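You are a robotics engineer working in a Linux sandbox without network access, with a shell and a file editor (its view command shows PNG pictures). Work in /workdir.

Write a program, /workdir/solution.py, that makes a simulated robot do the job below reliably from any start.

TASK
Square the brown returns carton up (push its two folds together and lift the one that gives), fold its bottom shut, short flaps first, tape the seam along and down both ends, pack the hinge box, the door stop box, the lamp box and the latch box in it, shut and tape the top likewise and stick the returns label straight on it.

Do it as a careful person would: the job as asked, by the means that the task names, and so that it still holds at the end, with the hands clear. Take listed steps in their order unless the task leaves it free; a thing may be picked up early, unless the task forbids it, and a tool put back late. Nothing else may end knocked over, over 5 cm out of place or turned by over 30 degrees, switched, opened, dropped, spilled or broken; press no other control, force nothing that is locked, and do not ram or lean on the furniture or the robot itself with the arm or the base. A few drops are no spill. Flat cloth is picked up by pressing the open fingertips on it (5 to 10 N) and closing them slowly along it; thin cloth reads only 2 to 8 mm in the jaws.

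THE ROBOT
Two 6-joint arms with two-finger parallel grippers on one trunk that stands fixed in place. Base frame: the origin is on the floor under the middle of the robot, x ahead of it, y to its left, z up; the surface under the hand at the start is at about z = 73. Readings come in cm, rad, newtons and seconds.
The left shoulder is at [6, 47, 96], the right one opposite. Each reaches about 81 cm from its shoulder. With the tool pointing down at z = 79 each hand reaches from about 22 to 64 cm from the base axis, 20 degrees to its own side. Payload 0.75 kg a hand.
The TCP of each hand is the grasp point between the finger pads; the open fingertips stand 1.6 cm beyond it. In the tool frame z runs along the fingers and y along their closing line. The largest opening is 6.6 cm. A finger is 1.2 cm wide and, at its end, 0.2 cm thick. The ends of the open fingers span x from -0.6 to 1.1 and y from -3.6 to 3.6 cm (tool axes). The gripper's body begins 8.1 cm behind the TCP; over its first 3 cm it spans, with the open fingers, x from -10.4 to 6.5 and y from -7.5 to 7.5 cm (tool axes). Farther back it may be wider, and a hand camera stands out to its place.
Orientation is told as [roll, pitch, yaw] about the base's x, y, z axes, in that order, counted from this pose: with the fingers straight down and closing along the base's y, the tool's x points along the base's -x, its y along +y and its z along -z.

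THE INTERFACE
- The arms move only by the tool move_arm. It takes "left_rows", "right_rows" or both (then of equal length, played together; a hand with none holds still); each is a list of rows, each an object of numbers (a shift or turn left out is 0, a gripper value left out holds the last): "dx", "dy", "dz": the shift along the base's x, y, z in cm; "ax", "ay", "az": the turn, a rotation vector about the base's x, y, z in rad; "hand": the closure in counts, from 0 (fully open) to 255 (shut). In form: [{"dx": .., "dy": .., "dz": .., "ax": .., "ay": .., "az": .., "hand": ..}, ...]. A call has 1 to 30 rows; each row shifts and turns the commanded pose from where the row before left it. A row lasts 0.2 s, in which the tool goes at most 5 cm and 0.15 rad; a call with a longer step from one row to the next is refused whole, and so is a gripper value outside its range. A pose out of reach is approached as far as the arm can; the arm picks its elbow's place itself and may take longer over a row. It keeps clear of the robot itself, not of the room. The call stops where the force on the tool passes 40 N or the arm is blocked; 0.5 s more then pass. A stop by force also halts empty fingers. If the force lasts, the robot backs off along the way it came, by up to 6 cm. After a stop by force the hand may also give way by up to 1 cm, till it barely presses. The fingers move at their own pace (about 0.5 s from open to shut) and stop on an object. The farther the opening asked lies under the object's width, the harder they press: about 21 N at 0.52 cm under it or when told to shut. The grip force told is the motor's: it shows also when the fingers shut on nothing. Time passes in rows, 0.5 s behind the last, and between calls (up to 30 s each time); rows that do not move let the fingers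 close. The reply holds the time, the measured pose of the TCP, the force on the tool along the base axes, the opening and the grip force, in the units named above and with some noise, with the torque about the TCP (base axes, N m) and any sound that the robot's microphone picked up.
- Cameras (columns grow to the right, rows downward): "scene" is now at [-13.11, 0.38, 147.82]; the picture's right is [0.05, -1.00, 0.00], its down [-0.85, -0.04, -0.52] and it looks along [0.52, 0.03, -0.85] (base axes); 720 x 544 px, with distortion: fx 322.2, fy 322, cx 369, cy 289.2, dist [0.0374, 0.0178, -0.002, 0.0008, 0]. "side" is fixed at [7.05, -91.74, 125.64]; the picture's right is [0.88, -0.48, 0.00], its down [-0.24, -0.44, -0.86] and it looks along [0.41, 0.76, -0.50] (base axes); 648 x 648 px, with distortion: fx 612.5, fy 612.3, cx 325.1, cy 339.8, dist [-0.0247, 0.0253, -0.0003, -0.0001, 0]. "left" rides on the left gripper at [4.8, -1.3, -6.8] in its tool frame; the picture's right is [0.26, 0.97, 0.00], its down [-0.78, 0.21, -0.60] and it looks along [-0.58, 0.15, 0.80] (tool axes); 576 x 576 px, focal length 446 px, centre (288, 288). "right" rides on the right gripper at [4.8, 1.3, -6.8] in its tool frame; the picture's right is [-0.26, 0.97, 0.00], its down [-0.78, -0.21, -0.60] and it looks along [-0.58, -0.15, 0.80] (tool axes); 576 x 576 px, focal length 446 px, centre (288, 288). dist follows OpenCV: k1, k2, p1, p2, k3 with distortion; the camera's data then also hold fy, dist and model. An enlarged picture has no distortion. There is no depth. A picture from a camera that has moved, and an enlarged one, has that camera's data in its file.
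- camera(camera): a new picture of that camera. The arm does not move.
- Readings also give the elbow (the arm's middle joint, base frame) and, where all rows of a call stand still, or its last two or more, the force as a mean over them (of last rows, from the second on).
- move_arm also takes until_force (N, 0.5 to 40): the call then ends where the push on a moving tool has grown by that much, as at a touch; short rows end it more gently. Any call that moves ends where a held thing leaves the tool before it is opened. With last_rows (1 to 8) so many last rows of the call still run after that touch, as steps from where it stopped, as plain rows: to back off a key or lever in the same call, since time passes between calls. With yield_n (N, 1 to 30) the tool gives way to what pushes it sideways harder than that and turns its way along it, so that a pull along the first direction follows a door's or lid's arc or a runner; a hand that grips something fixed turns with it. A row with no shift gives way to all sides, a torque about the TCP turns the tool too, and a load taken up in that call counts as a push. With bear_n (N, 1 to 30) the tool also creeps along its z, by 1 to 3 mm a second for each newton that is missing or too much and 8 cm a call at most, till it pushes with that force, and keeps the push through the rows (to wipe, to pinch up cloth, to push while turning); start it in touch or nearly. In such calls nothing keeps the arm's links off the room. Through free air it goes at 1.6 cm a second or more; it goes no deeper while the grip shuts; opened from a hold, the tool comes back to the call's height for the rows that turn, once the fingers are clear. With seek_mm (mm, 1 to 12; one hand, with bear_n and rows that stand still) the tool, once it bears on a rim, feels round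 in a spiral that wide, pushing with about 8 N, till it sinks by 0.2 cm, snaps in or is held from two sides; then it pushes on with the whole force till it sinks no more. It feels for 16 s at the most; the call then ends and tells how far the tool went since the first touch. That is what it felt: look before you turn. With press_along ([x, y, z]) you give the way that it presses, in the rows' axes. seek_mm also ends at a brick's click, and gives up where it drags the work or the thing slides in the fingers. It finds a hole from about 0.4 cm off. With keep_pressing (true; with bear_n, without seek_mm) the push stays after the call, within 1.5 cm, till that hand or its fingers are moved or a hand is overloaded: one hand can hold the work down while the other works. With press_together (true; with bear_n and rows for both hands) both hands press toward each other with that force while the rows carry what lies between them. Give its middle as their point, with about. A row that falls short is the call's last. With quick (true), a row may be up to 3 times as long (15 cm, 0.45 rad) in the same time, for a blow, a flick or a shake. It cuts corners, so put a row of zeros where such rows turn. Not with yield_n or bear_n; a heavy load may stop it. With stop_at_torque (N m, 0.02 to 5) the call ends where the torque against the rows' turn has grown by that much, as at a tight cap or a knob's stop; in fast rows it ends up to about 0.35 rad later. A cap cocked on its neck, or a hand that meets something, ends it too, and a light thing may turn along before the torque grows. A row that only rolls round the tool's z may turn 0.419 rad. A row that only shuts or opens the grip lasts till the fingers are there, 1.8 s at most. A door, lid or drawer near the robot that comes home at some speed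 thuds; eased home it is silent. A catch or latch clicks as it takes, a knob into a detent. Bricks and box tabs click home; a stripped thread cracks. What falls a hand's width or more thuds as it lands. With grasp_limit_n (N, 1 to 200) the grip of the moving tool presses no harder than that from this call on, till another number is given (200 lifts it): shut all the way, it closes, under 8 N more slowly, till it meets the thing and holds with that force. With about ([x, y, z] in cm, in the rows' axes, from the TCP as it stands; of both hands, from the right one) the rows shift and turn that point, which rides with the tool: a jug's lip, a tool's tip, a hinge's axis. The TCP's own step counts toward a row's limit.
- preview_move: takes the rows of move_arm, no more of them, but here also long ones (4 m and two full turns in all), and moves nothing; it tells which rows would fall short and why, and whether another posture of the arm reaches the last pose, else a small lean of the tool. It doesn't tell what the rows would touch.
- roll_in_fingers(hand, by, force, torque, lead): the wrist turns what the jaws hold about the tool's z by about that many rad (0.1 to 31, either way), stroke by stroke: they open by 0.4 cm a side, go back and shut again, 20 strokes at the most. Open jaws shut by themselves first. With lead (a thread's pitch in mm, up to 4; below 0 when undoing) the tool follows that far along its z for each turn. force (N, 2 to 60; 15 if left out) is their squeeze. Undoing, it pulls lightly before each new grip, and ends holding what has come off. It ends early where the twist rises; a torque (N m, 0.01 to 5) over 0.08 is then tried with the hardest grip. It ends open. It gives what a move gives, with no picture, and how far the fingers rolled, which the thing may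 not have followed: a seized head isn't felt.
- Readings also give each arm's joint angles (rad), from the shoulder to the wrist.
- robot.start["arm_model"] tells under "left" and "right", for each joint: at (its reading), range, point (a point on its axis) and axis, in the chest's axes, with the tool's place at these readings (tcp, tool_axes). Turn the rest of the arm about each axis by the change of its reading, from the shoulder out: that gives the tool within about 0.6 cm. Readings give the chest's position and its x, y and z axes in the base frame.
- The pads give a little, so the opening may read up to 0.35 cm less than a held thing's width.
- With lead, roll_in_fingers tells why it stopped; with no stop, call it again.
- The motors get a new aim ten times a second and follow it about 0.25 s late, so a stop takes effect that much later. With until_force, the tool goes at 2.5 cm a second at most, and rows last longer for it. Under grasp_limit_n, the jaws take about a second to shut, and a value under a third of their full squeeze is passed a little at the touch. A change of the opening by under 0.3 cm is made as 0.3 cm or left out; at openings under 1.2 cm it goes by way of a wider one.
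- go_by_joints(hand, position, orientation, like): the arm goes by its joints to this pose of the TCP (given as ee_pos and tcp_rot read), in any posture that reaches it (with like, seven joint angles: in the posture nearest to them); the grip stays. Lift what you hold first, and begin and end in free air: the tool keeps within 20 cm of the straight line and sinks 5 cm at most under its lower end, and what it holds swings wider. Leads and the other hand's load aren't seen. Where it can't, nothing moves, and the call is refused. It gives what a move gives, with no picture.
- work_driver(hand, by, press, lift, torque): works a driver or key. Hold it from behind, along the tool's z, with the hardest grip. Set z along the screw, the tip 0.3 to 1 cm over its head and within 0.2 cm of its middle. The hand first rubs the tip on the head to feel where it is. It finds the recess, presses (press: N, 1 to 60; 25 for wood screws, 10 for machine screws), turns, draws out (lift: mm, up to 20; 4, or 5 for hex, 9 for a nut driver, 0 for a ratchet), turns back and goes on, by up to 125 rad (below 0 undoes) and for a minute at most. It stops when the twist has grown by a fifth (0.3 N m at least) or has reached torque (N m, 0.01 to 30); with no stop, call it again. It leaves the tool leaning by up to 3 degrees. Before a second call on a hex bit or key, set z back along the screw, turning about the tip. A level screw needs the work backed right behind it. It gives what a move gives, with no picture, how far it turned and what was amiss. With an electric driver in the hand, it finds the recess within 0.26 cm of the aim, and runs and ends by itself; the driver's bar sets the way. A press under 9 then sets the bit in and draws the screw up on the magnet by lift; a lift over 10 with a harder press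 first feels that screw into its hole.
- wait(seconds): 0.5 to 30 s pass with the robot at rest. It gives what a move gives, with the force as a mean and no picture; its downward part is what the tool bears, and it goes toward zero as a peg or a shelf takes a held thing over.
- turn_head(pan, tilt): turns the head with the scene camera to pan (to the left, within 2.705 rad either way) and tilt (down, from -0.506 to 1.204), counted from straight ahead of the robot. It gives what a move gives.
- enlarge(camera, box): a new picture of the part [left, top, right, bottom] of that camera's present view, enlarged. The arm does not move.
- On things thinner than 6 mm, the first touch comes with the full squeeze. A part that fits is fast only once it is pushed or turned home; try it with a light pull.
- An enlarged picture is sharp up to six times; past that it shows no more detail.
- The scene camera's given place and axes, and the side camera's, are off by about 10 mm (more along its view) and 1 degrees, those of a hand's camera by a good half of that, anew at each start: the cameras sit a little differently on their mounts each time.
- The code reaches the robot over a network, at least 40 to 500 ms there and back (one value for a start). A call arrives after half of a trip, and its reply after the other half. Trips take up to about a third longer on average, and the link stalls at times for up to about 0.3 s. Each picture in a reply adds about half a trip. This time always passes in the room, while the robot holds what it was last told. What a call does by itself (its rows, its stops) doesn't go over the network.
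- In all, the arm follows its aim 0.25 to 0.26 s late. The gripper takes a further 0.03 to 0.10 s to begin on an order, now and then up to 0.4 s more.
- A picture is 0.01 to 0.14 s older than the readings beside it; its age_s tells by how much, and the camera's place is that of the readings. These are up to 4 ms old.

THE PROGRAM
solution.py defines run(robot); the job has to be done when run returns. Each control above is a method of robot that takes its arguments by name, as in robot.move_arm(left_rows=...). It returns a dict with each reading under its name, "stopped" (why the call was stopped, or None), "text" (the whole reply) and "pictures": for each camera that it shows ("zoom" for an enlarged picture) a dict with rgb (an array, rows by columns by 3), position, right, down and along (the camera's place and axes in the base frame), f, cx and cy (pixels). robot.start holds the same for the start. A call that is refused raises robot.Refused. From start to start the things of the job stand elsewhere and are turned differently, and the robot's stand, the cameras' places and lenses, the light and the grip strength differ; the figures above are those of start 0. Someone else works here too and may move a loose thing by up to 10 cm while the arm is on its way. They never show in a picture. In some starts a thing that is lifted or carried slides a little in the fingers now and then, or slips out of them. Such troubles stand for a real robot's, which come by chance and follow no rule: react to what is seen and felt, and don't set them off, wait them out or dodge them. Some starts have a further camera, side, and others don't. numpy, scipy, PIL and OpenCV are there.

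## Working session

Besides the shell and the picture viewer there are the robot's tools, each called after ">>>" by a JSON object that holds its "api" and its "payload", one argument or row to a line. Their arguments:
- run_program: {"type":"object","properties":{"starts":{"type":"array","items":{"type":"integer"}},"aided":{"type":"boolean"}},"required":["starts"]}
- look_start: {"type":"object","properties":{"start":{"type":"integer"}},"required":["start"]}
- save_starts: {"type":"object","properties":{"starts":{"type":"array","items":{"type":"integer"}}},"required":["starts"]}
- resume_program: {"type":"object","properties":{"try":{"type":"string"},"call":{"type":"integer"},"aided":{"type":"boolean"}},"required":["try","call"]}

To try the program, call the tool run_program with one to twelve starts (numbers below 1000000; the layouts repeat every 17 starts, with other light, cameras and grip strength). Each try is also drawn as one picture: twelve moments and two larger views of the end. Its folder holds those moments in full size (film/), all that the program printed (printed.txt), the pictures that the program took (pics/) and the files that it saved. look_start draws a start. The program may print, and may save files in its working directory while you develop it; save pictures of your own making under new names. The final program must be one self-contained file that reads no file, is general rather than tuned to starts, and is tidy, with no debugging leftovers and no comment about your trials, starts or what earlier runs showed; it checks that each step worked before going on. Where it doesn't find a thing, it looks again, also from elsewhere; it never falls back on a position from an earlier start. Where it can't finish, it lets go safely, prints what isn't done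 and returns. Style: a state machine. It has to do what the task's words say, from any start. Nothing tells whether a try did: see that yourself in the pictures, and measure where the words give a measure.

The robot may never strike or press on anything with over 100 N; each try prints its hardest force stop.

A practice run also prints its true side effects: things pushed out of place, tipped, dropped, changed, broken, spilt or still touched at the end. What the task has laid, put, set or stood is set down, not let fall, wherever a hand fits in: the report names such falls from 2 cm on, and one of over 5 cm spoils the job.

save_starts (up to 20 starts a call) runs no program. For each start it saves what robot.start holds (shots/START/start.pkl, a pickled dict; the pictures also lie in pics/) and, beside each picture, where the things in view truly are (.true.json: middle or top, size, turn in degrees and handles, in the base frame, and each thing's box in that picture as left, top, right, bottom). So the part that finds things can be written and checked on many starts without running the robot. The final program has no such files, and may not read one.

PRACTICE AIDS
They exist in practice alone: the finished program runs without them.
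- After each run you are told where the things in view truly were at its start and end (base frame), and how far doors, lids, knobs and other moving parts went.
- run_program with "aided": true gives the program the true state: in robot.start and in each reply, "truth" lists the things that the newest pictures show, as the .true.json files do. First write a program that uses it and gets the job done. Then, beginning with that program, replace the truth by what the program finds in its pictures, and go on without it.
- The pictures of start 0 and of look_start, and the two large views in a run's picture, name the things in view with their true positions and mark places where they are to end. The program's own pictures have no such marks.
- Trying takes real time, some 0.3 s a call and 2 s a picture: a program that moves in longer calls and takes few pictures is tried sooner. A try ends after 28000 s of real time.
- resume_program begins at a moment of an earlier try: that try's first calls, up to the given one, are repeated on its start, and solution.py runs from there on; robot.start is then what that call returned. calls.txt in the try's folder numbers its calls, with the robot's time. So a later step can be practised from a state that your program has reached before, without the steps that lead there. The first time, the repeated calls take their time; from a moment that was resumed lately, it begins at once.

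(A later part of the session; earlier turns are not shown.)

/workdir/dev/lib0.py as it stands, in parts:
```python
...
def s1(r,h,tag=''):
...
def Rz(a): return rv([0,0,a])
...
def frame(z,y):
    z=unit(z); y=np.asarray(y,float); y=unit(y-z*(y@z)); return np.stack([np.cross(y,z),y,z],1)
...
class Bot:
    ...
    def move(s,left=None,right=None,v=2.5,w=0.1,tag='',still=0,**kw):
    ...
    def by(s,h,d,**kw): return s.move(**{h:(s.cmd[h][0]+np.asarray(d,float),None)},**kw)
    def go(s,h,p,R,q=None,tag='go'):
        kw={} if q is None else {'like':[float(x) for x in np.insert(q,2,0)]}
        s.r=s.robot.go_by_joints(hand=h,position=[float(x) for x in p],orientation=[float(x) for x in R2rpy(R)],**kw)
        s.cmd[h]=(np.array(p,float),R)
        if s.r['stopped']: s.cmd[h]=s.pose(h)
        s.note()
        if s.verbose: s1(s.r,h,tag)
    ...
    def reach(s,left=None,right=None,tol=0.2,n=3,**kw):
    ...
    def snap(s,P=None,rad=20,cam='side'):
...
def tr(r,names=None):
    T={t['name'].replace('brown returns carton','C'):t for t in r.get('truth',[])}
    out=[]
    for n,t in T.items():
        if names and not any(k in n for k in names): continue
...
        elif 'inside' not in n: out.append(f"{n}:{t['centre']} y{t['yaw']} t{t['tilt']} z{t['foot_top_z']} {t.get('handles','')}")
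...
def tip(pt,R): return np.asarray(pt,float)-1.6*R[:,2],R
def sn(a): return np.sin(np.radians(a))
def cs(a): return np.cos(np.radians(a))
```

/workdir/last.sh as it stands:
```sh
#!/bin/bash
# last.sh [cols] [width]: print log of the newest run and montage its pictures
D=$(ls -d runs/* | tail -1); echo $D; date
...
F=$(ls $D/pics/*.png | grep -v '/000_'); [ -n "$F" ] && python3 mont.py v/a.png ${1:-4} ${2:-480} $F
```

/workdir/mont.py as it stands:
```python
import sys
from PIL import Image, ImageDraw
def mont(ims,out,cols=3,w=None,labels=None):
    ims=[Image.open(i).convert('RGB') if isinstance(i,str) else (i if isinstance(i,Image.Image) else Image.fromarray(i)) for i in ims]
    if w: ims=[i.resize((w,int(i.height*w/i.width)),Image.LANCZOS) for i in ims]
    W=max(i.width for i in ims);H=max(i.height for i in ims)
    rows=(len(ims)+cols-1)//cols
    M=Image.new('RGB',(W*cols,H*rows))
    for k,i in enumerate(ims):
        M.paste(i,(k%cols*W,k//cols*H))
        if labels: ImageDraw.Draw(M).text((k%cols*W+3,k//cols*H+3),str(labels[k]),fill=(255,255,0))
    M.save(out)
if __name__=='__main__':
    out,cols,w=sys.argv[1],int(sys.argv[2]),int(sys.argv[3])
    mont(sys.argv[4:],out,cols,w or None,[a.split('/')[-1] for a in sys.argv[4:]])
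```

```bash
cd /workdir; ./last.sh 4 480
```

```text
runs/011_start0
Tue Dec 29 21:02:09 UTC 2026
 t=26.8 r p[43.26, -39.56, 90.73] r[-0.005, 0.25, -1.353] F[-0.6, -7.7, 11.9] T[-0.07, 0.11, 0.2] w6.5 g0.1 
   T Bt:0 Bw:108 C:[37.7, -21.5, 73.3] y-75.0 t0 z[73.0, 73.5]  Ft:0 Lb:0 Lt:0 Lw:72 Rb:-0 Rt:-0 Rw:72
 t=29.2 l p[33.51, -5.75, 80.53] r[0.012, 0.344, 1.818] F[4.6, -10.3, -4.1] T[-0.12, 0.01, 0.09] w6.6 g0.1 
   T Bt:0 Bw:165 C:[36.1, -16.0, 73.2] y-75.0 t0 z[73.0, 73.4]  Fb:-0 Ft:0 Lb:0 Lt:0 Lw:15 Rt:-0 Rw:15
 t=31.4 l p[30.88, 5.52, 89.23] r[0.008, 0.352, 1.817] F[4.3, -6.0, -1.6] T[-0.04, -0.07, 0.09] w6.6 g0.2 
   T Bb:0 Bt:0 Bw:165 C:[36.1, -16.0, 73.2] y-75.0 t0 z[73.0, 73.4]  Lt:0 Lw:15 Rb:-0 Rt:-0 Rw:15
 t=33.5 r p[42.1, -35.5, 90.58] r[-0.03, 0.26, -1.333] F[6.3, 0.0, -0.6] T[-0.05, 0.0, 0.13] w6.6 g0.0 
   T Bb:0 Bt:0 Bw:165 C:[36.1, -16.0, 73.2] y-75.0 t0 z[73.0, 73.4]  Lt:0 Lw:15 Rb:-0 Rt:-0 Rw:15
 t=35.3 r p[41.3, -32.67, 90.95] r[-0.029, 0.258, -1.332] F[6.9, 1.4, -0.7] T[-0.03, 0.01, 0.12] w6.6 g0.1 
   T Bb:0 Bt:0 Bw:165 C:[36.1, -16.0, 73.2] y-75.0 t0 z[73.0, 73.4]  Lt:0 Lw:15 Rb:-0 Rt:-0 Rw:15
 t=37.2 r p[40.56, -29.8, 90.92] r[-0.023, 0.257, -1.33] F[2.9, -0.5, -0.9] T[-0.05, 0.03, 0.17] w6.6 g0.1 
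   T Bb:0 Bt:0 Bw:165 C:[36.1, -16.0, 73.2] y-75.0 t0 z[73.0, 73.4]  Lt:0 Lw:15 Rb:-0 Rt:-0 Rw:15
 t=39.0 r p[39.91, -27.16, 90.4] r[-0.016, 0.257, -1.328] F[-1.8, -1.7, 1.9] T[-0.05, 0.01, 0.14] w6.6 g0.0 
   T Bb:0 Bt:0 Bw:165 C:[36.1, -16.0, 73.2] y-75.0 t0 z[73.0, 73.4]  Ft:0 Lw:15 Rb:-0 Rt:-0 Rw:15
   T Bb:0 Bt:0 Bw:165 C:[36.1, -16.0, 73.2] y-75.0 t0 z[73.0, 73.4]  Ft:0 Lw:15 Rb:-0 Rt:-0 Rw:15
 t=41.0 r p[40.41, -29.41, 90.52] r[-0.033, 0.26, -1.339] F[4.5, 1.5, -1.3] T[0.1, -0.02, -0.11] w6.6 g0.0 
   T Bb:0 Bt:0 Bw:165 C:[36.1, -16.0, 73.2] y-75.0 t0 z[73.0, 73.4]  Ft:0 Lw:15 Rb:-0 Rt:-0 Rw:15
 t=42.8 r p[41.14, -32.11, 90.87] r[-0.033, 0.262, -1.339] F[4.7, 2.1, -2.0] T[0.1, -0.04, -0.11] w6.6 g0.0 
   T Bb:0 Bt:0 Bw:165 C:[36.1, -16.0, 73.2] y-75.0 t0 z[73.0, 73.4]  Lt:0 Lw:15 Rb:-0 Rt:-0 Rw:15
 t=44.5 r p[41.85, -34.9, 90.91] r[-0.028, 0.263, -1.337] F[0.6, 0.8, -0.7] T[0.04, -0.04, -0.12] w6.6 g0.0 
   T Bb:0 Bt:0 Bw:165 C:[36.1, -16.0, 73.2] y-75.0 t0 z[73.0, 73.4]  Lt:0 Lw:15 Rb:-0 Rt:-0 Rw:15
 t=46.4 r p[42.65, -37.69, 90.71] r[-0.012, 0.263, -1.333] F[-0.5, 0.7, 2.8] T[0.06, 0.05, -0.05] w6.6 g0.1 
   T Bb:0 Bt:0 Bw:165 C:[36.1, -16.0, 73.2] y-75.0 t0 z[73.0, 73.4]  Lt:0 Lw:15 Rb:-0 Rt:-0 Rw:15
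 t=48.1 r p[43.31, -40.43, 89.35] r[-0.012, 0.264, -1.332] F[-0.4, 1.0, 3.3] T[0.08, 0.1, -0.07] w6.6 g0.0 
   T Bb:0 Bt:0 Bw:165 C:[36.1, -16.0, 73.2] y-75.0 t0 z[73.0, 73.4]  Lt:0 Lw:15 Rb:-0 Rt:-0 Rw:15
 t=49.9 r p[43.78, -42.75, 87.68] r[-0.014, 0.265, -1.332] F[0.4, -0.1, 1.1] T[0.05, 0.04, -0.14] w6.6 g0.0 
   T Bb:0 Bt:0 Bw:165 C:[36.1, -16.0, 73.2] y-75.0 t0 z[73.0, 73.4]  Lw:15 Rb:-0 Rt:-0 Rw:15
   T Bb:0 Bt:0 Bw:165 C:[36.1, -16.0, 73.2] y-75.0 t0 z[73.0, 73.4]  Lw:15 Rb:-0 Rt:-0 Rw:15
```

View /workdir/v/a.png

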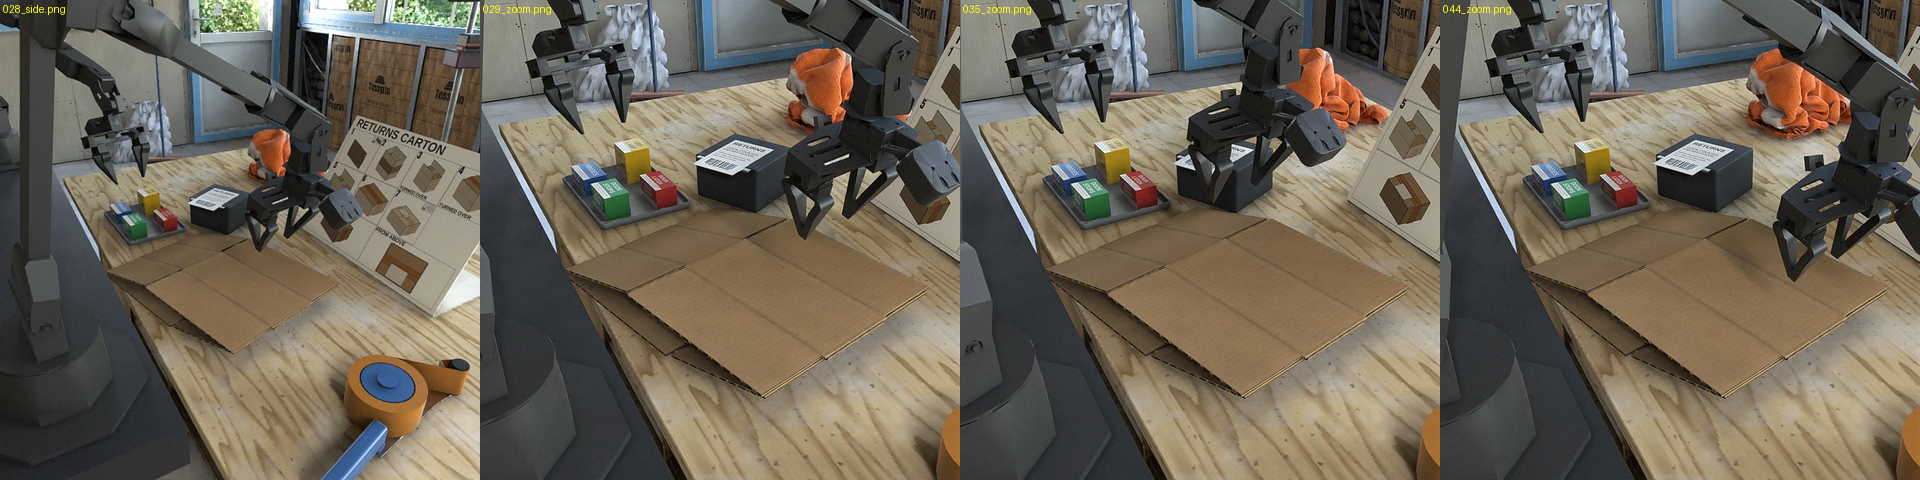

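```bash
cd /workdir
cat >> dev/lib0.py <<'E'
def ftip(pt,R,side,wd=6.6): return np.asarray(pt,float)-1.6*R[:,2]-side*wd/2*R[:,1],R
E
cat > dev/e1.py <<'E'
def run(robot):
    b=Bot(robot)
    e=Rz(np.radians(-76))@X; n=np.cross(Z,e); C=np.array([37.9,-21.5,73.])
    L=C-12*e; A=C+12*e
    RL=frame(sn(38)*e-cs(38)*Z,n); RR=frame(-sn(16)*e-cs(16)*Z,-e)
    b.go('left',*tip(L-2*e+12*Z,RL)); b.go('right',*ftip(A+18.3*e+12*Z,RR,-1))
    b.reach(left=tip(L-1.0*e+2*Z,RL),right=ftip(A+18.3*e+2*Z,RR,-1))
    b.move(left=(b.cmd['left'][0]-2.6*Z,None),right=(b.cmd['right'][0]-2*Z,None),v=0.5)
    tr(b.snap(C+8*e,30),['wall'])
    b.by('right',-3.3*e,v=0.25); tr(b.r,['C']); s1(b.r,'left')
    b.snap(A+17*e+3*Z,8)
    p0=b.cmd['right'][0]
    arc=lambda a:(p0-16.8*(1-cs(a))*e+16.8*sn(a)*Z,None)
    for a0,a1 in((0,30),(30,60),(60,72),(72,84)):
        b.move(right=[arc(a) for a in np.linspace(a0,a1,6)[1:]],v=0.8); tr(b.r,['C'])
    tr(b.snap(C+10*Z,24),['wall'])
E
cat dev/lib0.py dev/e1.py > solution.py
```

```text
(no output)
```

>>> {"api": "run_program", "payload": {
  "starts": [0],
  "aided": true
}}

```text
start 0: the program ran to its end; ended at 27 s after 15 calls; force stops 0; side effects: returns carton right is still touched; returns carton left is still touched; picture: runs/012_start0/film.png
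truly, at the start (base frame, cm): brown returns carton middle [37.9, -21.5, 73.2], turned -76.0 degrees; hinge box middle [30.6, 16.3, 74.9], turned -87.0 degrees; brown returns carton inside top [33.5, -22.6, 81.8], turned -76.0 degrees; door stop box middle [31.1, 6.1, 75.4], turned -87.0 degrees; lamp box middle [38.4, 16.7, 76.3], turned -87.0 degrees; latch box middle [39.1, 6.6, 75.1], turned -87.0 degrees; returns label middle [50.4, 1.5, 80.5], turned -61.0 degrees; brown returns carton left wall middle [37.0, -18.1, 73.9], turned to 2.0 degrees (shut 90.0, open 0.0); brown returns carton left bottom flap middle [28.3, -20.2, 73.9], turned to 0.0 degrees (shut 90.0, open 0.0); brown returns carton front bottom flap middle [28.8, -23.7, 73.2], turned to 0.0 degrees (shut 90.0, open 0.0); brown returns carton left top flap middle [45.8, -16.0, 73.9], turned to 0.0 degrees (shut 90.0, open 0.0); brown returns carton front top flap middle [47.0, -19.3, 73.2], turned to 0.0 degrees (shut 90.0, open 0.0); spares tray middle [34.9, 11.3, 73.6], turned -87.0 degrees; label feeder middle [52.7, 2.8, 76.7], turned -61.0 degrees; brown returns carton back wall middle [41.9, -38.1, 74.2], turned to 178.0 degrees (shut 90.0, open 0.0); brown returns carton back bottom flap middle [32.7, -40.3, 74.2], turned to 0.0 degrees (shut 90.0, open 0.0)
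truly, at the end (base frame, cm): brown returns carton middle [37.8, -19.8, 78.6], turned -77.0 degrees; hinge box middle [30.6, 16.3, 74.9], turned -87.0 degrees; brown returns carton inside top [32.6, -17.0, 86.3], turned -77.0 degrees; door stop box middle [31.1, 6.1, 75.4], turned -87.0 degrees; lamp box middle [38.4, 16.7, 76.3], turned -87.0 degrees; latch box middle [39.1, 6.6, 75.1], turned -87.0 degrees; returns label middle [50.4, 1.5, 80.5], turned -61.0 degrees; brown returns carton right wall middle [41.9, -37.5, 88.1], turned to 2.0 degrees (shut 90.0, open 0.0); brown returns carton left wall middle [37.0, -16.4, 77.6], turned to 2.0 degrees (shut 90.0, open 0.0); brown returns carton back wall middle [41.1, -34.1, 87.1], turned to 178.0 degrees (shut 90.0, open 0.0); brown returns carton right top flap middle [50.7, -35.4, 88.1], turned to -0.0 degrees (shut 90.0, open 0.0); brown returns carton left bottom flap middle [28.2, -18.4, 77.6], turned to 0.0 degrees (shut 90.0, open 0.0); brown returns carton right bottom flap middle [33.1, -39.5, 88.1], turned to -0.0 degrees (shut 90.0, open 0.0); brown returns carton back top flap middle [50.3, -32.0, 87.1], turned to 0.0 degrees (shut 90.0, open 0.0); brown returns carton left top flap middle [45.8, -14.4, 77.6], turned to 0.0 degrees (shut 90.0, open 0.0); brown returns carton back bottom flap middle [32.0, -36.2, 87.1], turned to 0.0 degrees (shut 90.0, open 0.0)
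truly, parts that move: brown returns carton left wall turns from 90 (shut) to 0 (open) degrees: 2 at the start, 2 to 2 on the way, 2 at the end; brown returns carton left bottom flap turns from 90 (shut) to 0 (open) degrees: 0 at the start, 0 to 0 on the way, 0 at the end; brown returns carton front bottom flap turns from 90 (shut) to 0 (open) degrees: 0 at the start, 0 to 0 on the way, 0 at the end; brown returns carton left top flap turns from 90 (shut) to 0 (open) degrees: 0 at the start, 0 to 0 on the way, 0 at the end; brown returns carton front top flap turns from 90 (shut) to 0 (open) degrees: 0 at the start, 0 to 0 on the way, 0 at the end; brown returns carton back wall turns from 90 (shut) to 0 (open) degrees: 178 at the start, 178 to 178 on the way, 178 at the end; brown returns carton back bottom flap turns from 90 (shut) to 0 (open) degrees: 0 at the start, 0 to 0 on the way, 0 at the end; brown returns carton right wall turns from 90 (shut) to 0 (open) degrees: 2 at the start, 2 to 2 on the way, 2 at the end
```

```bash
cd /workdir; ./last.sh 3 480; tail -2 $(ls -d runs/* | tail -1)/calls.txt
```

```text
runs/012_start0
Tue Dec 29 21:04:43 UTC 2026
go t=2.2 l p[34.48, -6.61, 85.63] r[-0.01, -0.644, -1.311] F[0.4, -1.0, 1.8] T[0.1, 0.07, -0.01] w6.6 g0.0 
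go t=4.0 r p[44.49, -48.24, 87.18] r[0.272, 0.01, 0.246] F[1.6, 0.4, 2.9] T[-0.03, 0.08, -0.03] w6.6 g0.1 
 reach2 [ 0.01 -0.27 -0.07] t=8.0 l p[34.53, -8.2, 76.19] r[-0.002, -0.637, -1.326] F[3.0, -0.9, 0.6] T[0.06, 0.03, -0.08] w6.6 g0.1 
 reach2 [ 0.09 -0.05  0.16] t=8.0 r p[44.66, -48.3, 77.61] r[0.288, 0.024, 0.248] F[-4.4, 1.0, 0.6] T[0.04, -0.09, 0.02] w6.6 g0.1 
 t=9.8 l p[34.66, -8.34, 75.09] r[-0.002, -0.656, -1.321] F[-6.5, 11.2, 15.1] T[0.37, -0.24, 0.34] w6.56 g0.0 
 t=9.8 r p[44.83, -48.29, 75.96] r[0.285, 0.024, 0.237] F[-4.7, 0.3, 3.0] T[0.0, 0.09, -0.04] w6.6 g0.0 
   T Bw:178 Lw:2 Rw:2
 t=13.3 r p[44.44, -46.46, 75.53] r[0.274, 0.019, 0.225] F[6.7, -6.8, -3.5] T[-0.07, 0.03, 0.12] w6.6 g0.1 
   T Bb:0 Bt:0 Bw:178 C:[37.8, -21.2, 73.2] y-77.0 t0 z[73.0, 73.3]  Lb:0 Lt:0 Lw:2 Rb:-0 Rt:-0 Rw:2
 t=13.3 l p[34.69, -8.36, 75.08] r[-0.002, -0.658, -1.321] F[-5.8, 10.8, 14.6] T[0.31, -0.27, 0.35] w6.54 g0.1 
 t=17.1 r p[43.99, -45.57, 83.97] r[0.26, 0.017, 0.204] F[1.7, -12.0, -2.5] T[-0.17, -0.2, 0.07] w6.6 g0.2 
   T Bb:0 Bt:0 Bw:178 C:[37.7, -21.0, 75.7] y-77.0 t12 z[73.0, 78.3]  Lb:0 Lt:0 Lw:2 Rb:-0 Rt:-0 Rw:2
 t=20.9 r p[43.89, -43.44, 90.61] r[0.215, -0.003, 0.143] F[0.2, -0.3, 0.3] T[0.04, 0.07, -0.06] w6.6 g0.0 row 15 (right hand): the arm was blocked (hand on something outs
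    ! ['stops so far: 1']
   T Bb:0 Bt:0 Bw:178 C:[37.6, -20.5, 77.6] y-77.0 t22 z[73.0, 82.3]  Lb:0 Lt:0 Lw:2 Rb:-0 Rt:-0 Rw:2
 t=23.8 r p[44.11, -42.5, 92.17] r[0.148, -0.038, 0.05] F[-2.2, 0.2, 1.2] T[-0.04, 0.01, -0.05] w6.6 g0.0 row 12 (right hand): the arm was blocked (hand on something outs
    ! ['stops so far: 2']
   T Bb:0 Bt:0 Bw:178 C:[37.7, -20.1, 78.2] y-77.0 t25 z[73.0, 83.3]  Lb:0 Lt:0 Lw:2 Rb:-0 Rt:-0 Rw:2
 t=26.9 r p[44.32, -41.61, 93.36] r[0.084, -0.08, -0.04] F[-2.1, -0.9, 0.4] T[-0.04, -0.07, -0.12] w6.6 g0.0 row 13 (right hand): the arm was blocked (hand on something outs
    ! ['stops so far: 3']
   T Bb:0 Bt:0 Bw:178 C:[37.8, -19.8, 78.6] y-77.0 t27 z[73.0, 84.1]  Lb:0 Lt:0 Lw:2 Rb:-0 Rt:-0 Rw:2
   T Bw:178 Lw:2 Rw:2
14 26.9 s move_arm
15 26.9 s enlarge
```

View /workdir/v/a.png

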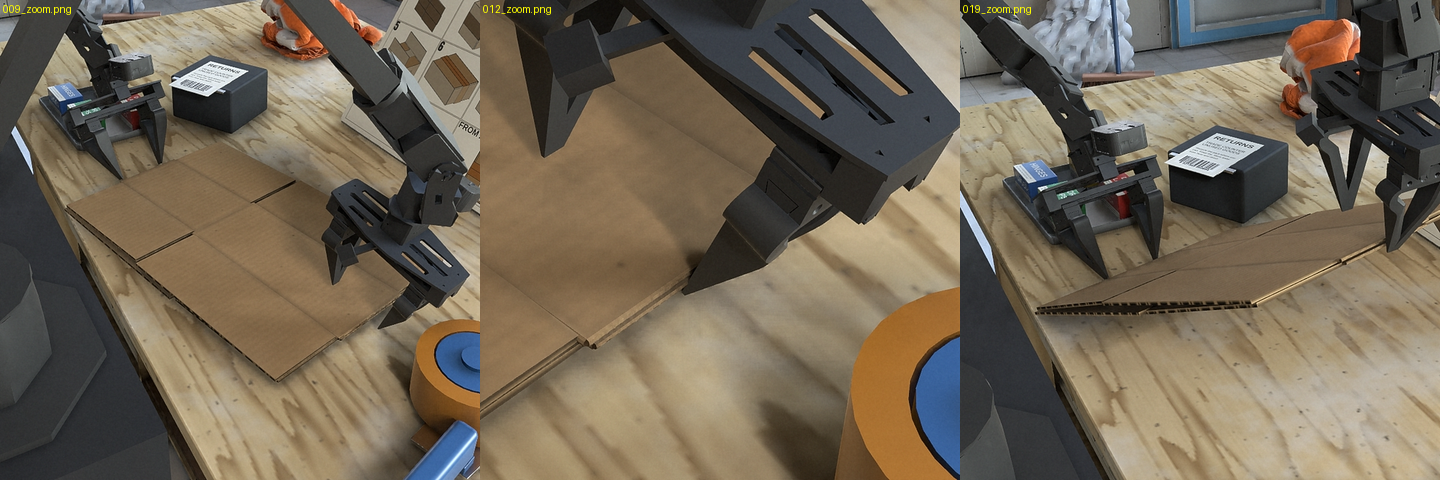

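```bash
cd /workdir && ls && cat dev/lib0.py
```

```text
dev
last.sh
mont.py
pics
runs
shots
solution.py
start0
v
import numpy as np, cv2, json, pickle
from scipy.spatial.transform import Rotation as Rot
np.set_printoptions(precision=2,suppress=True,linewidth=200)
DOWN=np.diag([-1.,1,-1])
def rv(v): return Rot.from_rotvec(v).as_matrix()
def rpy2R(r): return Rot.from_euler('xyz',r).as_matrix()@DOWN
def R2rpy(R): return Rot.from_matrix(R@DOWN).as_euler('xyz')
def unit(v):
    v=np.asarray(v,float); return v/np.linalg.norm(v)
def pose(r,h): return np.array(r[h+'_ee_pos']),rpy2R(r[h+'_tcp_rot'])
def show(r,tag=''):
    s=f"{tag} t={r['t']} stop={r['stopped']}"
    for h in('left','right'):
        s+=f"\n   {h[0]} p{r[h+'_ee_pos']} r{r[h+'_tcp_rot']} F{r[h+'_force']} T{r[h+'_ft_torque']} w{r[h+'_gripper_width']} g{r[h+'_grasp_force']}"
    print(s)
def proj(c,P):
    P=np.atleast_2d(P)-c['position']
    x=P@c['right'];y=P@c['down'];z=P@c['along']
    x=x/z;y=y/z
    if 'dist' in c:
        k1,k2,p1,p2,k3=c['dist'];r2=x*x+y*y;g=1+k1*r2+k2*r2*r2+k3*r2**3
        x,y=x*g+2*p1*x*y+p2*(r2+2*x*x),y*g+p1*(r2+2*y*y)+2*p2*x*y
    return np.stack([c['f']*x+c['cx'],c.get('fy',c['f'])*y+c['cy']],-1)
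def zoom(robot,cam,P,rad,c=None):
    c=c or robot.start['pictures'][cam]
    uv=proj(c,P)[0]; s=c['f']*rad/np.linalg.norm(np.array(P)-c['position'])
    H,W=c['rgb'].shape[:2]
    return robot.enlarge(camera=cam,box=[int(max(0,uv[0]-s)),int(max(0,uv[1]-s)),int(min(W,uv[0]+s)),int(min(H,uv[1]+s))])
def s1(r,h,tag=''):
    print(f"{tag} t={r['t']} {h[0]} p{r[h+'_ee_pos']} r{r[h+'_tcp_rot']} F{r[h+'_force']} T{r[h+'_ft_torque']} w{r[h+'_gripper_width']} g{r[h+'_grasp_force']} {(r['stopped'] or '')[11:75]}")
SH={'left':np.array([6,47,96.]),'right':np.array([6,-47,96.])}
QLO=np.array([-3.05,-1.81,0.035,-3.05,-1.83,-3.05]);QHI=np.array([3.05,1.22,3.10,3.05,2.19,3.05])
def Rz(a): return rv([0,0,a])
def Ry(a): return rv([0,a,0])
def Rx(a): return rv([a,0,0])
def fk(h,q):
    s=1 if h=='right' else -1
    A=Rz(s*q[0])@Ry(q[1]); e=SH[h]+A@[6,0,30.]
    B=A@Ry(q[2]); w=e+B@[0,0,30.]
    R=B@Rz(s*q[3])@Ry(q[4])@Rz(s*q[5])
    return w+20*R[:,2],R,e,w
def ik(h,p,R):
    s=1 if h=='right' else -1
    w=np.asarray(p)-20*R[:,2]-SH[h]; d=np.linalg.norm(w); L=30.594
    if d>L+30-0.02: return []
    q1=np.arctan2(w[1],w[0]); el=np.arctan2(np.hypot(w[0],w[1]),w[2])
    q2=el-np.arccos(np.clip((L*L+d*d-900)/(2*L*d),-1,1))-0.1974
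    q3=np.pi-np.arccos(np.clip((L*L+900-d*d)/(2*L*30),-1,1))+0.1974
    M=(Rz(q1)@Ry(q2+q3)).T@R
    out=[]
    for sg in(1,-1):
        q5=sg*np.arccos(np.clip(M[2,2],-1,1))
        q4=np.arctan2(sg*M[1,2],sg*M[0,2]); q6=np.arctan2(sg*M[2,1],-sg*M[2,0])
        q=np.array([s*q1,q2,q3,s*q4,q5,s*q6])
        if (q>QLO).all() and (q<QHI).all(): out.append(q)
    return out
def q6(r,h): return np.delete(np.array(r[h+'_joint angles']),2)
def frame(z,y):
    z=unit(z); y=np.asarray(y,float); y=unit(y-z*(y@z)); return np.stack([np.cross(y,z),y,z],1)
def lg(R): return Rot.from_matrix(R).as_rotvec()
class Bot:
    def __init__(s,robot):
        s.robot=robot; r=robot.start
        if 'left_ee_pos' not in r: r=robot.wait(seconds=0.5)
        s.r=r; s.cmd={h:pose(r,h) for h in SH}; s.side=None; s.verbose=True
    def pose(s,h): return pose(s.r,h)
    def rows(s,h,way,v,w):
        p,R=s.cmd[h]; out=[]
        for p1,R1 in way:
            p1=p if p1 is None else np.asarray(p1,float); R1=R if R1 is None else R1
            a=lg(R1@R.T); n=max(1,int(np.ceil(max(np.linalg.norm(p1-p)/v,np.linalg.norm(a)/w)-1e-6)))
            out.append((p1-p,a,n)); p,R=p1,R1
        return out
    def move(s,left=None,right=None,v=2.5,w=0.1,tag='',still=0,**kw):
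        ways={h:x for h,x in(('left',left),('right',right)) if x is not None}
        ways={h:([x] if isinstance(x,tuple) else x) for h,x in ways.items()}
        seg={h:s.rows(h,x,v,w) for h,x in ways.items()}
        m=max(len(x) for x in seg.values()); rows={h:[] for h in seg}
        for i in range(m):
            n=max(x[i][2] for x in seg.values() if i<len(x))
            for h,x in seg.items():
                d,a=(x[i][0],x[i][1]) if i<len(x) else (np.zeros(3),np.zeros(3))
                rows[h]+=[np.r_[d/n,a/n]]*n
        for h in rows: rows[h]+=[np.zeros(6)]*still
        N=len(next(iter(rows.values())))
        for i in range(0,N,30):
            s.r=s.robot.move_arm(**{h+'_rows':[dict(zip(('dx','dy','dz','ax','ay','az'),map(float,x))) for x in rr[i:i+30]] for h,rr in rows.items()},**kw)
            for h,rr in rows.items():
                p,R=s.cmd[h]
                for x in rr[i:i+30]: p=p+x[:3]; R=rv(x[3:])@R
                s.cmd[h]=(p,R)
                if s.r['stopped'] or 'bear_n' in kw or 'yield_n' in kw: s.cmd[h]=s.pose(h)
            s.note()
            if s.r['stopped']: break
        if s.verbose:
            for h in rows: s1(s.r,h,tag)
            ex=[l for l in s.r['text'].split('\n') if not l.startswith(('t:','left_','right_','chest','head','left joints','right joints','stopped'))]
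            if ex: print('    !',ex)
        return s.r['stopped']
    def by(s,h,d,**kw): return s.move(**{h:(s.cmd[h][0]+np.asarray(d,float),None)},**kw)
    def go(s,h,p,R,q=None,tag='go'):
        kw={} if q is None else {'like':[float(x) for x in np.insert(q,2,0)]}
        s.r=s.robot.go_by_joints(hand=h,position=[float(x) for x in p],orientation=[float(x) for x in R2rpy(R)],**kw)
        s.cmd[h]=(np.array(p,float),R)
        if s.r['stopped']: s.cmd[h]=s.pose(h)
        s.note()
        if s.verbose: s1(s.r,h,tag)
    def note(s):
        with open('hist.pkl','ab') as f: pickle.dump((dict(s.cmd),{k:v for k,v in s.r.items() if k not in('pictures','text')}),f)
    def reach(s,left=None,right=None,tol=0.2,n=3,**kw):
        goal={h:x for h,x in(('left',left),('right',right)) if x is not None}
        vb=s.verbose; s.verbose=False; s.move(**goal,**kw)
        for i in range(n):
            fix={h:(s.cmd[h][0]+p-s.pose(h)[0],None) for h,(p,R) in goal.items() if np.linalg.norm(p-s.pose(h)[0])>tol}
            if not fix: break
            s.move(**fix)
        s.verbose=vb
        for h in goal:
            if vb: s1(s.r,h,kw.get('tag','')+f' reach{i} {s.pose(h)[0]-goal[h][0]}')
    def grip(s,h,c,n=1,**kw):
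        s.r=s.robot.move_arm(**{h+'_rows':[{'hand':c}]*n},**kw)
        if s.verbose: s1(s.r,h,'grip')
    def wait(s,t=0.5): s.r=s.robot.wait(seconds=t)
    def snap(s,P=None,rad=20,cam='side'):
        if P is None: return s.robot.camera(camera=cam)
        if cam=='side':
            if s.side is None: s.side=s.robot.start.get('pictures',{}).get('side') or s.robot.camera(camera='side')['pictures']['side']
            c=s.side
        else:
            if getattr(s,'scene',None) is None: s.scene=s.robot.camera(camera='scene')['pictures']['scene']
            c=s.scene
        return zoom(s.robot,cam,P,rad,c)
def tr(r,names=None):
    T={t['name'].replace('brown returns carton','C'):t for t in r.get('truth',[])}
    out=[]
    for n,t in T.items():
        if names and not any(k in n for k in names): continue
        if 'moves' in t: out.append(''.join(w[0].upper() if i==0 else w[0] for i,w in enumerate(n[2:].split()[:2]))+f":{t['now']:.0f}")
        elif 'inside' not in n: out.append(f"{n}:{t['centre']} y{t['yaw']} t{t['tilt']} z{t['foot_top_z']} {t.get('handles','')}")
    print('   T',' '.join(sorted(out))); return T
_log=open('log.txt','w')
def print(*a,**k):
    _log.write(' '.join(map(str,a))+'\n'); _log.flush()
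X,Y,Z=np.eye(3)
ROLLER=np.array([23.5,-2.7,0])
def gun_R(d,th):
    th=np.radians(th); d=unit(d); u=np.cos(th)*d-np.sin(th)*Z; w=np.cross(Z,d); return np.stack([u,np.cross(w,u),w],1)
def gun_tool(c,G,al,tcp=(4.5,0,-0.7)):
    a=np.radians(al); u,v,w=G.T
    return np.asarray(c)+G@(np.array(tcp)-ROLLER),frame(np.cos(a)*u-np.sin(a)*w,v)
def tip(pt,R): return np.asarray(pt,float)-1.6*R[:,2],R
def sn(a): return np.sin(np.radians(a))
def cs(a): return np.cos(np.radians(a))
def ftip(pt,R,side,wd=6.6): return np.asarray(pt,float)-1.6*R[:,2]-side*wd/2*R[:,1],R
```

```bash
cd /workdir && cat dev/e1.py && cat dev/geo.py && cat dev/cam.py && cat last.sh && ls runs runs/010_start0
```

```text
def run(robot):
    b=Bot(robot)
    e=Rz(np.radians(-76))@X; n=np.cross(Z,e); C=np.array([37.9,-21.5,73.])
    L=C-12*e; A=C+12*e
    RL=frame(sn(38)*e-cs(38)*Z,n); RR=frame(-sn(16)*e-cs(16)*Z,-e)
    b.go('left',*tip(L-2*e+12*Z,RL)); b.go('right',*ftip(A+18.3*e+12*Z,RR,-1))
    b.reach(left=tip(L-1.0*e+2*Z,RL),right=ftip(A+18.3*e+2*Z,RR,-1))
    b.move(left=(b.cmd['left'][0]-2.6*Z,None),right=(b.cmd['right'][0]-2*Z,None),v=0.5)
    tr(b.snap(C+8*e,30),['wall'])
    b.by('right',-3.3*e,v=0.25); tr(b.r,['C']); s1(b.r,'left')
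    b.snap(A+17*e+3*Z,8)
    p0=b.cmd['right'][0]
    arc=lambda a:(p0-16.8*(1-cs(a))*e+16.8*sn(a)*Z,None)
    for a0,a1 in((0,30),(30,60),(60,72),(72,84)):
        b.move(right=[arc(a) for a in np.linspace(a0,a1,6)[1:]],v=0.8); tr(b.r,['C'])
    tr(b.snap(C+10*Z,24),['wall'])
import numpy as np, cv2, itertools
from scipy.spatial import ConvexHull
import builtins
_src=open('/workdir/dev/lib0.py').read().replace("_log=open('log.txt','w')","").replace("def print(*a,**k):","def _p(*a,**k):")
exec(_src)
def boxpts(lo,hi): return np.array(list(itertools.product(*zip(lo,hi))),float)
def grip_parts(h,wd=0):
    P={}
    for s in(1,-1):
        a=wd/2
        P['f%d'%s]=np.array([[x,s*y,z] for z,xs,ys in((1.6,(-0.5,0.7),(a,a+0.2)),(-5.3,(-2.7,2.7),(a+0.45,a+2.4)),(-8.1,(-2,2),(a+0.6,a+2.4))) for x in xs for y in ys])
    P['rail']=boxpts([-3.6,-7.5,-10.7],[3,7.5,-8.1])
    sg=1 if h=='right' else -1
    P['cam']=np.array([[5.2+dx,sg*1.4+y,-7.9+dz] for dx,dz in((1.3,0),(0,1.3),(-1.3,0),(0,-1.3)) for y in(-1.1,1.1)])
    P['d405']=np.array([[x,y,z] for x,z in((-10.4,-9.5),(-11.6,-12),(-7,-14.5),(-4,-14),(-4,-11.5)) for y in(-2.2,2.2)])
    P['wrist']=boxpts([-3.3,-3.3,-21.5],[3.3,3.3,-10.7])
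    return P
def link(a,b,r):
    d=unit(b-a); s=unit(np.cross(d,[0,0,1.])) if abs(d[2])<.99 else X; t=np.cross(d,s)
    return np.array([p+i*r*s+j*r*t for p in(a,b) for i in(-1,1) for j in(-1,1)])
def arm_parts(h,p,R,wd=0):
    P={h[0]+'.'+k:p+v@R.T for k,v in grip_parts(h,wd).items()}
    q=ik(h,p,R)
    if q:
        _,_,e,w=fk(h,q[0]); P[h[0]+'.fore']=link(e,w,2.6); P[h[0]+'.upper']=link(SH[h],e,2.6)
    return P
def gun_parts(c,G):
    a=np.linspace(0,2*np.pi,14,endpoint=False); cyl=lambda u,v,r,w0,w1:np.array([[u+r*np.cos(t),v+r*np.sin(t),w] for t in a for w in(w0,w1)])
    P={'handle':boxpts([-6,-1,-1.6],[6,1,1.6]),'roll':cyl(13.3,3.25,5.3,-2.6,2.6),'roller':cyl(23.5,-2.7,1.2,-2.6,2.6),
       'blade':boxpts([22.1,-1.4,-2.5],[22.5,-0.2,2.5]),'plate':np.array([[u,v,w] for u,v in((4,-1.3),(4,3.7),(14,5),(23.5,-2),(23.5,-3.4),(19,-2.3)) for w in(-2.9,-2.7)])}
    return {'g.'+k:np.asarray(c)+(v-ROLLER)@G.T for k,v in P.items()}
def obb(c,size,yaw): return np.asarray(c)+boxpts(-np.array(size)/2,np.array(size)/2)@Rz(np.radians(yaw)).T
def dist(A,B):
    "distance between two convex hulls (Gilbert iterations), 0 when they overlap"
    v=A.mean(0)-B.mean(0)
    for _ in range(80):
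        w=A[np.argmin(A@v)]-B[np.argmax(B@v)]; d=v-w; dd=d@d
        if v@v<1e-4 : return 0.
        if v@d<=2e-3*(v@v) or dd<1e-9: break
        v=v-min(1,(v@d)/dd)*d
    n=unit(v); return max(0.,(A@n).min()-(B@n).max())
def clear(PA,PB,skip=(),top=3,lim=6):
    out=[]
    for a,A in PA.items():
        for b,B in PB.items():
            if any(i in a and j in b for i,j in skip): continue
            gap=np.maximum(A.min(0)-B.max(0),B.min(0)-A.max(0)).max()
            if gap<lim: out.append((round(dist(A,B),1),a,b))
    return sorted(out)[:top]
WORLD={'table':boxpts([22,-75,68],[100,55,73]),'plat':boxpts([-20,-62,70],[17,62,83.3])}
def draw(parts,az,el,centre=(38,-20,90),s=6,size=(520,460)):
    f=-np.array([cs(el)*cs(az),cs(el)*sn(az),sn(el)]); r=unit(np.cross(f,Z)); d=np.cross(f,r)
    im=np.full((size[1],size[0],3),255,np.uint8); zb=np.full(im.shape[:2],1e9); yy,xx=np.mgrid[:size[1],:size[0]]
    col={'l':(90,160,90),'r':(100,120,200),'g':(230,140,40),'c':(190,150,100),'t':(235,225,200),'p':(120,120,120)}
    for k,V in parts.items():
        H=ConvexHull(V,qhull_options='QJ'); Q=(V-centre)@np.stack([r,d,f],1); Q[:,:2]=Q[:,:2]*s+np.array(size)/2
        for t,eq in zip(H.simplices,H.equations):
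            if eq[:3]@f>=-1e-3: continue
            m=np.zeros(zb.shape,np.uint8); cv2.fillConvexPoly(m,np.round(Q[t,:2]).astype(np.int32),1)
            try: co=np.linalg.solve(np.c_[Q[t,:2],np.ones(3)],Q[t,2])
            except Exception: continue
            z=np.clip(co[0]*xx+co[1]*yy+co[2],Q[t,2].min(),Q[t,2].max()); m=(m>0)&(z<zb); zb[m]=z[m]
            im[m]=np.array(col.get(k[0],(200,80,160)))*(0.65+0.35*eq[:3]@unit([-.4,-.3,.85]))
    return im
def carton_parts(C,e,H=10.1,long=(0,0),short=(0,0),under=False):
    "upright carton; C = middle of its floor; flap angles 0 = straight up, 90 = shut"
    n=np.cross(Z,e); F=np.stack([e,n,Z],1); top=H+(8.5 if under else 0); P={}
    for s in(1,-1):
        P['c.lw%d'%s]=boxpts([-12,s*8.5-.17,0],[12,s*8.5+.17,top]); P['c.sw%d'%s]=boxpts([s*12-.17,-8.5,0],[s*12+.17,8.5,top-.3])
        a=long[s<0]; P['c.lf%d'%s]=np.array([[x,s*(8.5-l*sn(a)+t*cs(a)),top+l*cs(a)+t*sn(a)] for x in(-11.8,11.8) for l in(0,8.5) for t in(-.17,.17)])
        a=short[s<0]; P['c.sf%d'%s]=np.array([[s*(12-l*sn(a)+t*cs(a)),y,top-.35+l*cs(a)+t*sn(a)] for y in(-8.1,8.1) for l in(0,8.5) for t in(-.17,.17)])
    return {k:np.asarray(C)+v@F.T for k,v in P.items()}
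import numpy as np, json, cv2
from PIL import Image
def load(path):
    c=json.load(open(path.replace('.png','.json')))
    for k in('position','right','down','along','dist'):
        if k in c: c[k]=np.array(c[k],float)
    c['rgb']=np.array(Image.open(path).convert('RGB'))
    return c
def proj(c,P):
    P=np.atleast_2d(P)-c['position']
    x=P@c['right'];y=P@c['down'];z=P@c['along']
    x=x/z;y=y/z
    if 'dist' in c:
        k1,k2,p1,p2,k3=c['dist'];r2=x*x+y*y;g=1+k1*r2+k2*r2*r2+k3*r2**3
        x,y=x*g+2*p1*x*y+p2*(r2+2*x*x),y*g+p1*(r2+2*y*y)+2*p2*x*y
    return np.stack([c['f']*x+c['cx'],c.get('fy',c['f'])*y+c['cy']],-1)
def ray(c,uv):
    uv=np.atleast_2d(np.array(uv,float))
    K=np.array([[c['f'],0,c['cx']],[0,c.get('fy',c['f']),c['cy']],[0,0,1]])
    n=cv2.undistortPoints(uv[:,None],K,c.get('dist',np.zeros(5)))[:,0]
    d=n[:,:1]*c['right']+n[:,1:]*c['down']+c['along']
    return d/np.linalg.norm(d,axis=1,keepdims=True)
def hit(c,uv,z):
    d=ray(c,uv); return c['position']+d*((z-c['position'][2])/d[:,2])[:,None]
def ortho(c,x0,x1,y0,y1,z,s=20):
    xs=np.arange(x1,x0,-1/s);ys=np.arange(y1,y0,-1/s)
    X,Y=np.meshgrid(xs,ys,indexing='ij')
    uv=proj(c,np.stack([X.ravel(),Y.ravel(),np.full(X.size,z)],1)).reshape(*X.shape,2).astype(np.float32)
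    return cv2.remap(c['rgb'],uv[...,0],uv[...,1],cv2.INTER_CUBIC)
#!/bin/bash
# last.sh [cols] [width]: print log of the newest run and montage its pictures
D=$(ls -d runs/* | tail -1); echo $D; date
[ -z "$Q" ] && cut -c1-${W:-200} $(find $D -name log.txt)
F=$(ls $D/pics/*.png | grep -v '/000_'); [ -n "$F" ] && python3 mont.py v/a.png ${1:-4} ${2:-480} $F
runs:
002_start0
003_start0
004_start0
005_start0
006_start0
007_start0
008_start0
009_start0
010_start0
011_start0
012_start0

runs/010_start0:
calls.txt
film
film.png
hist.pkl
log.txt
pics
printed.txt
solution.py
```

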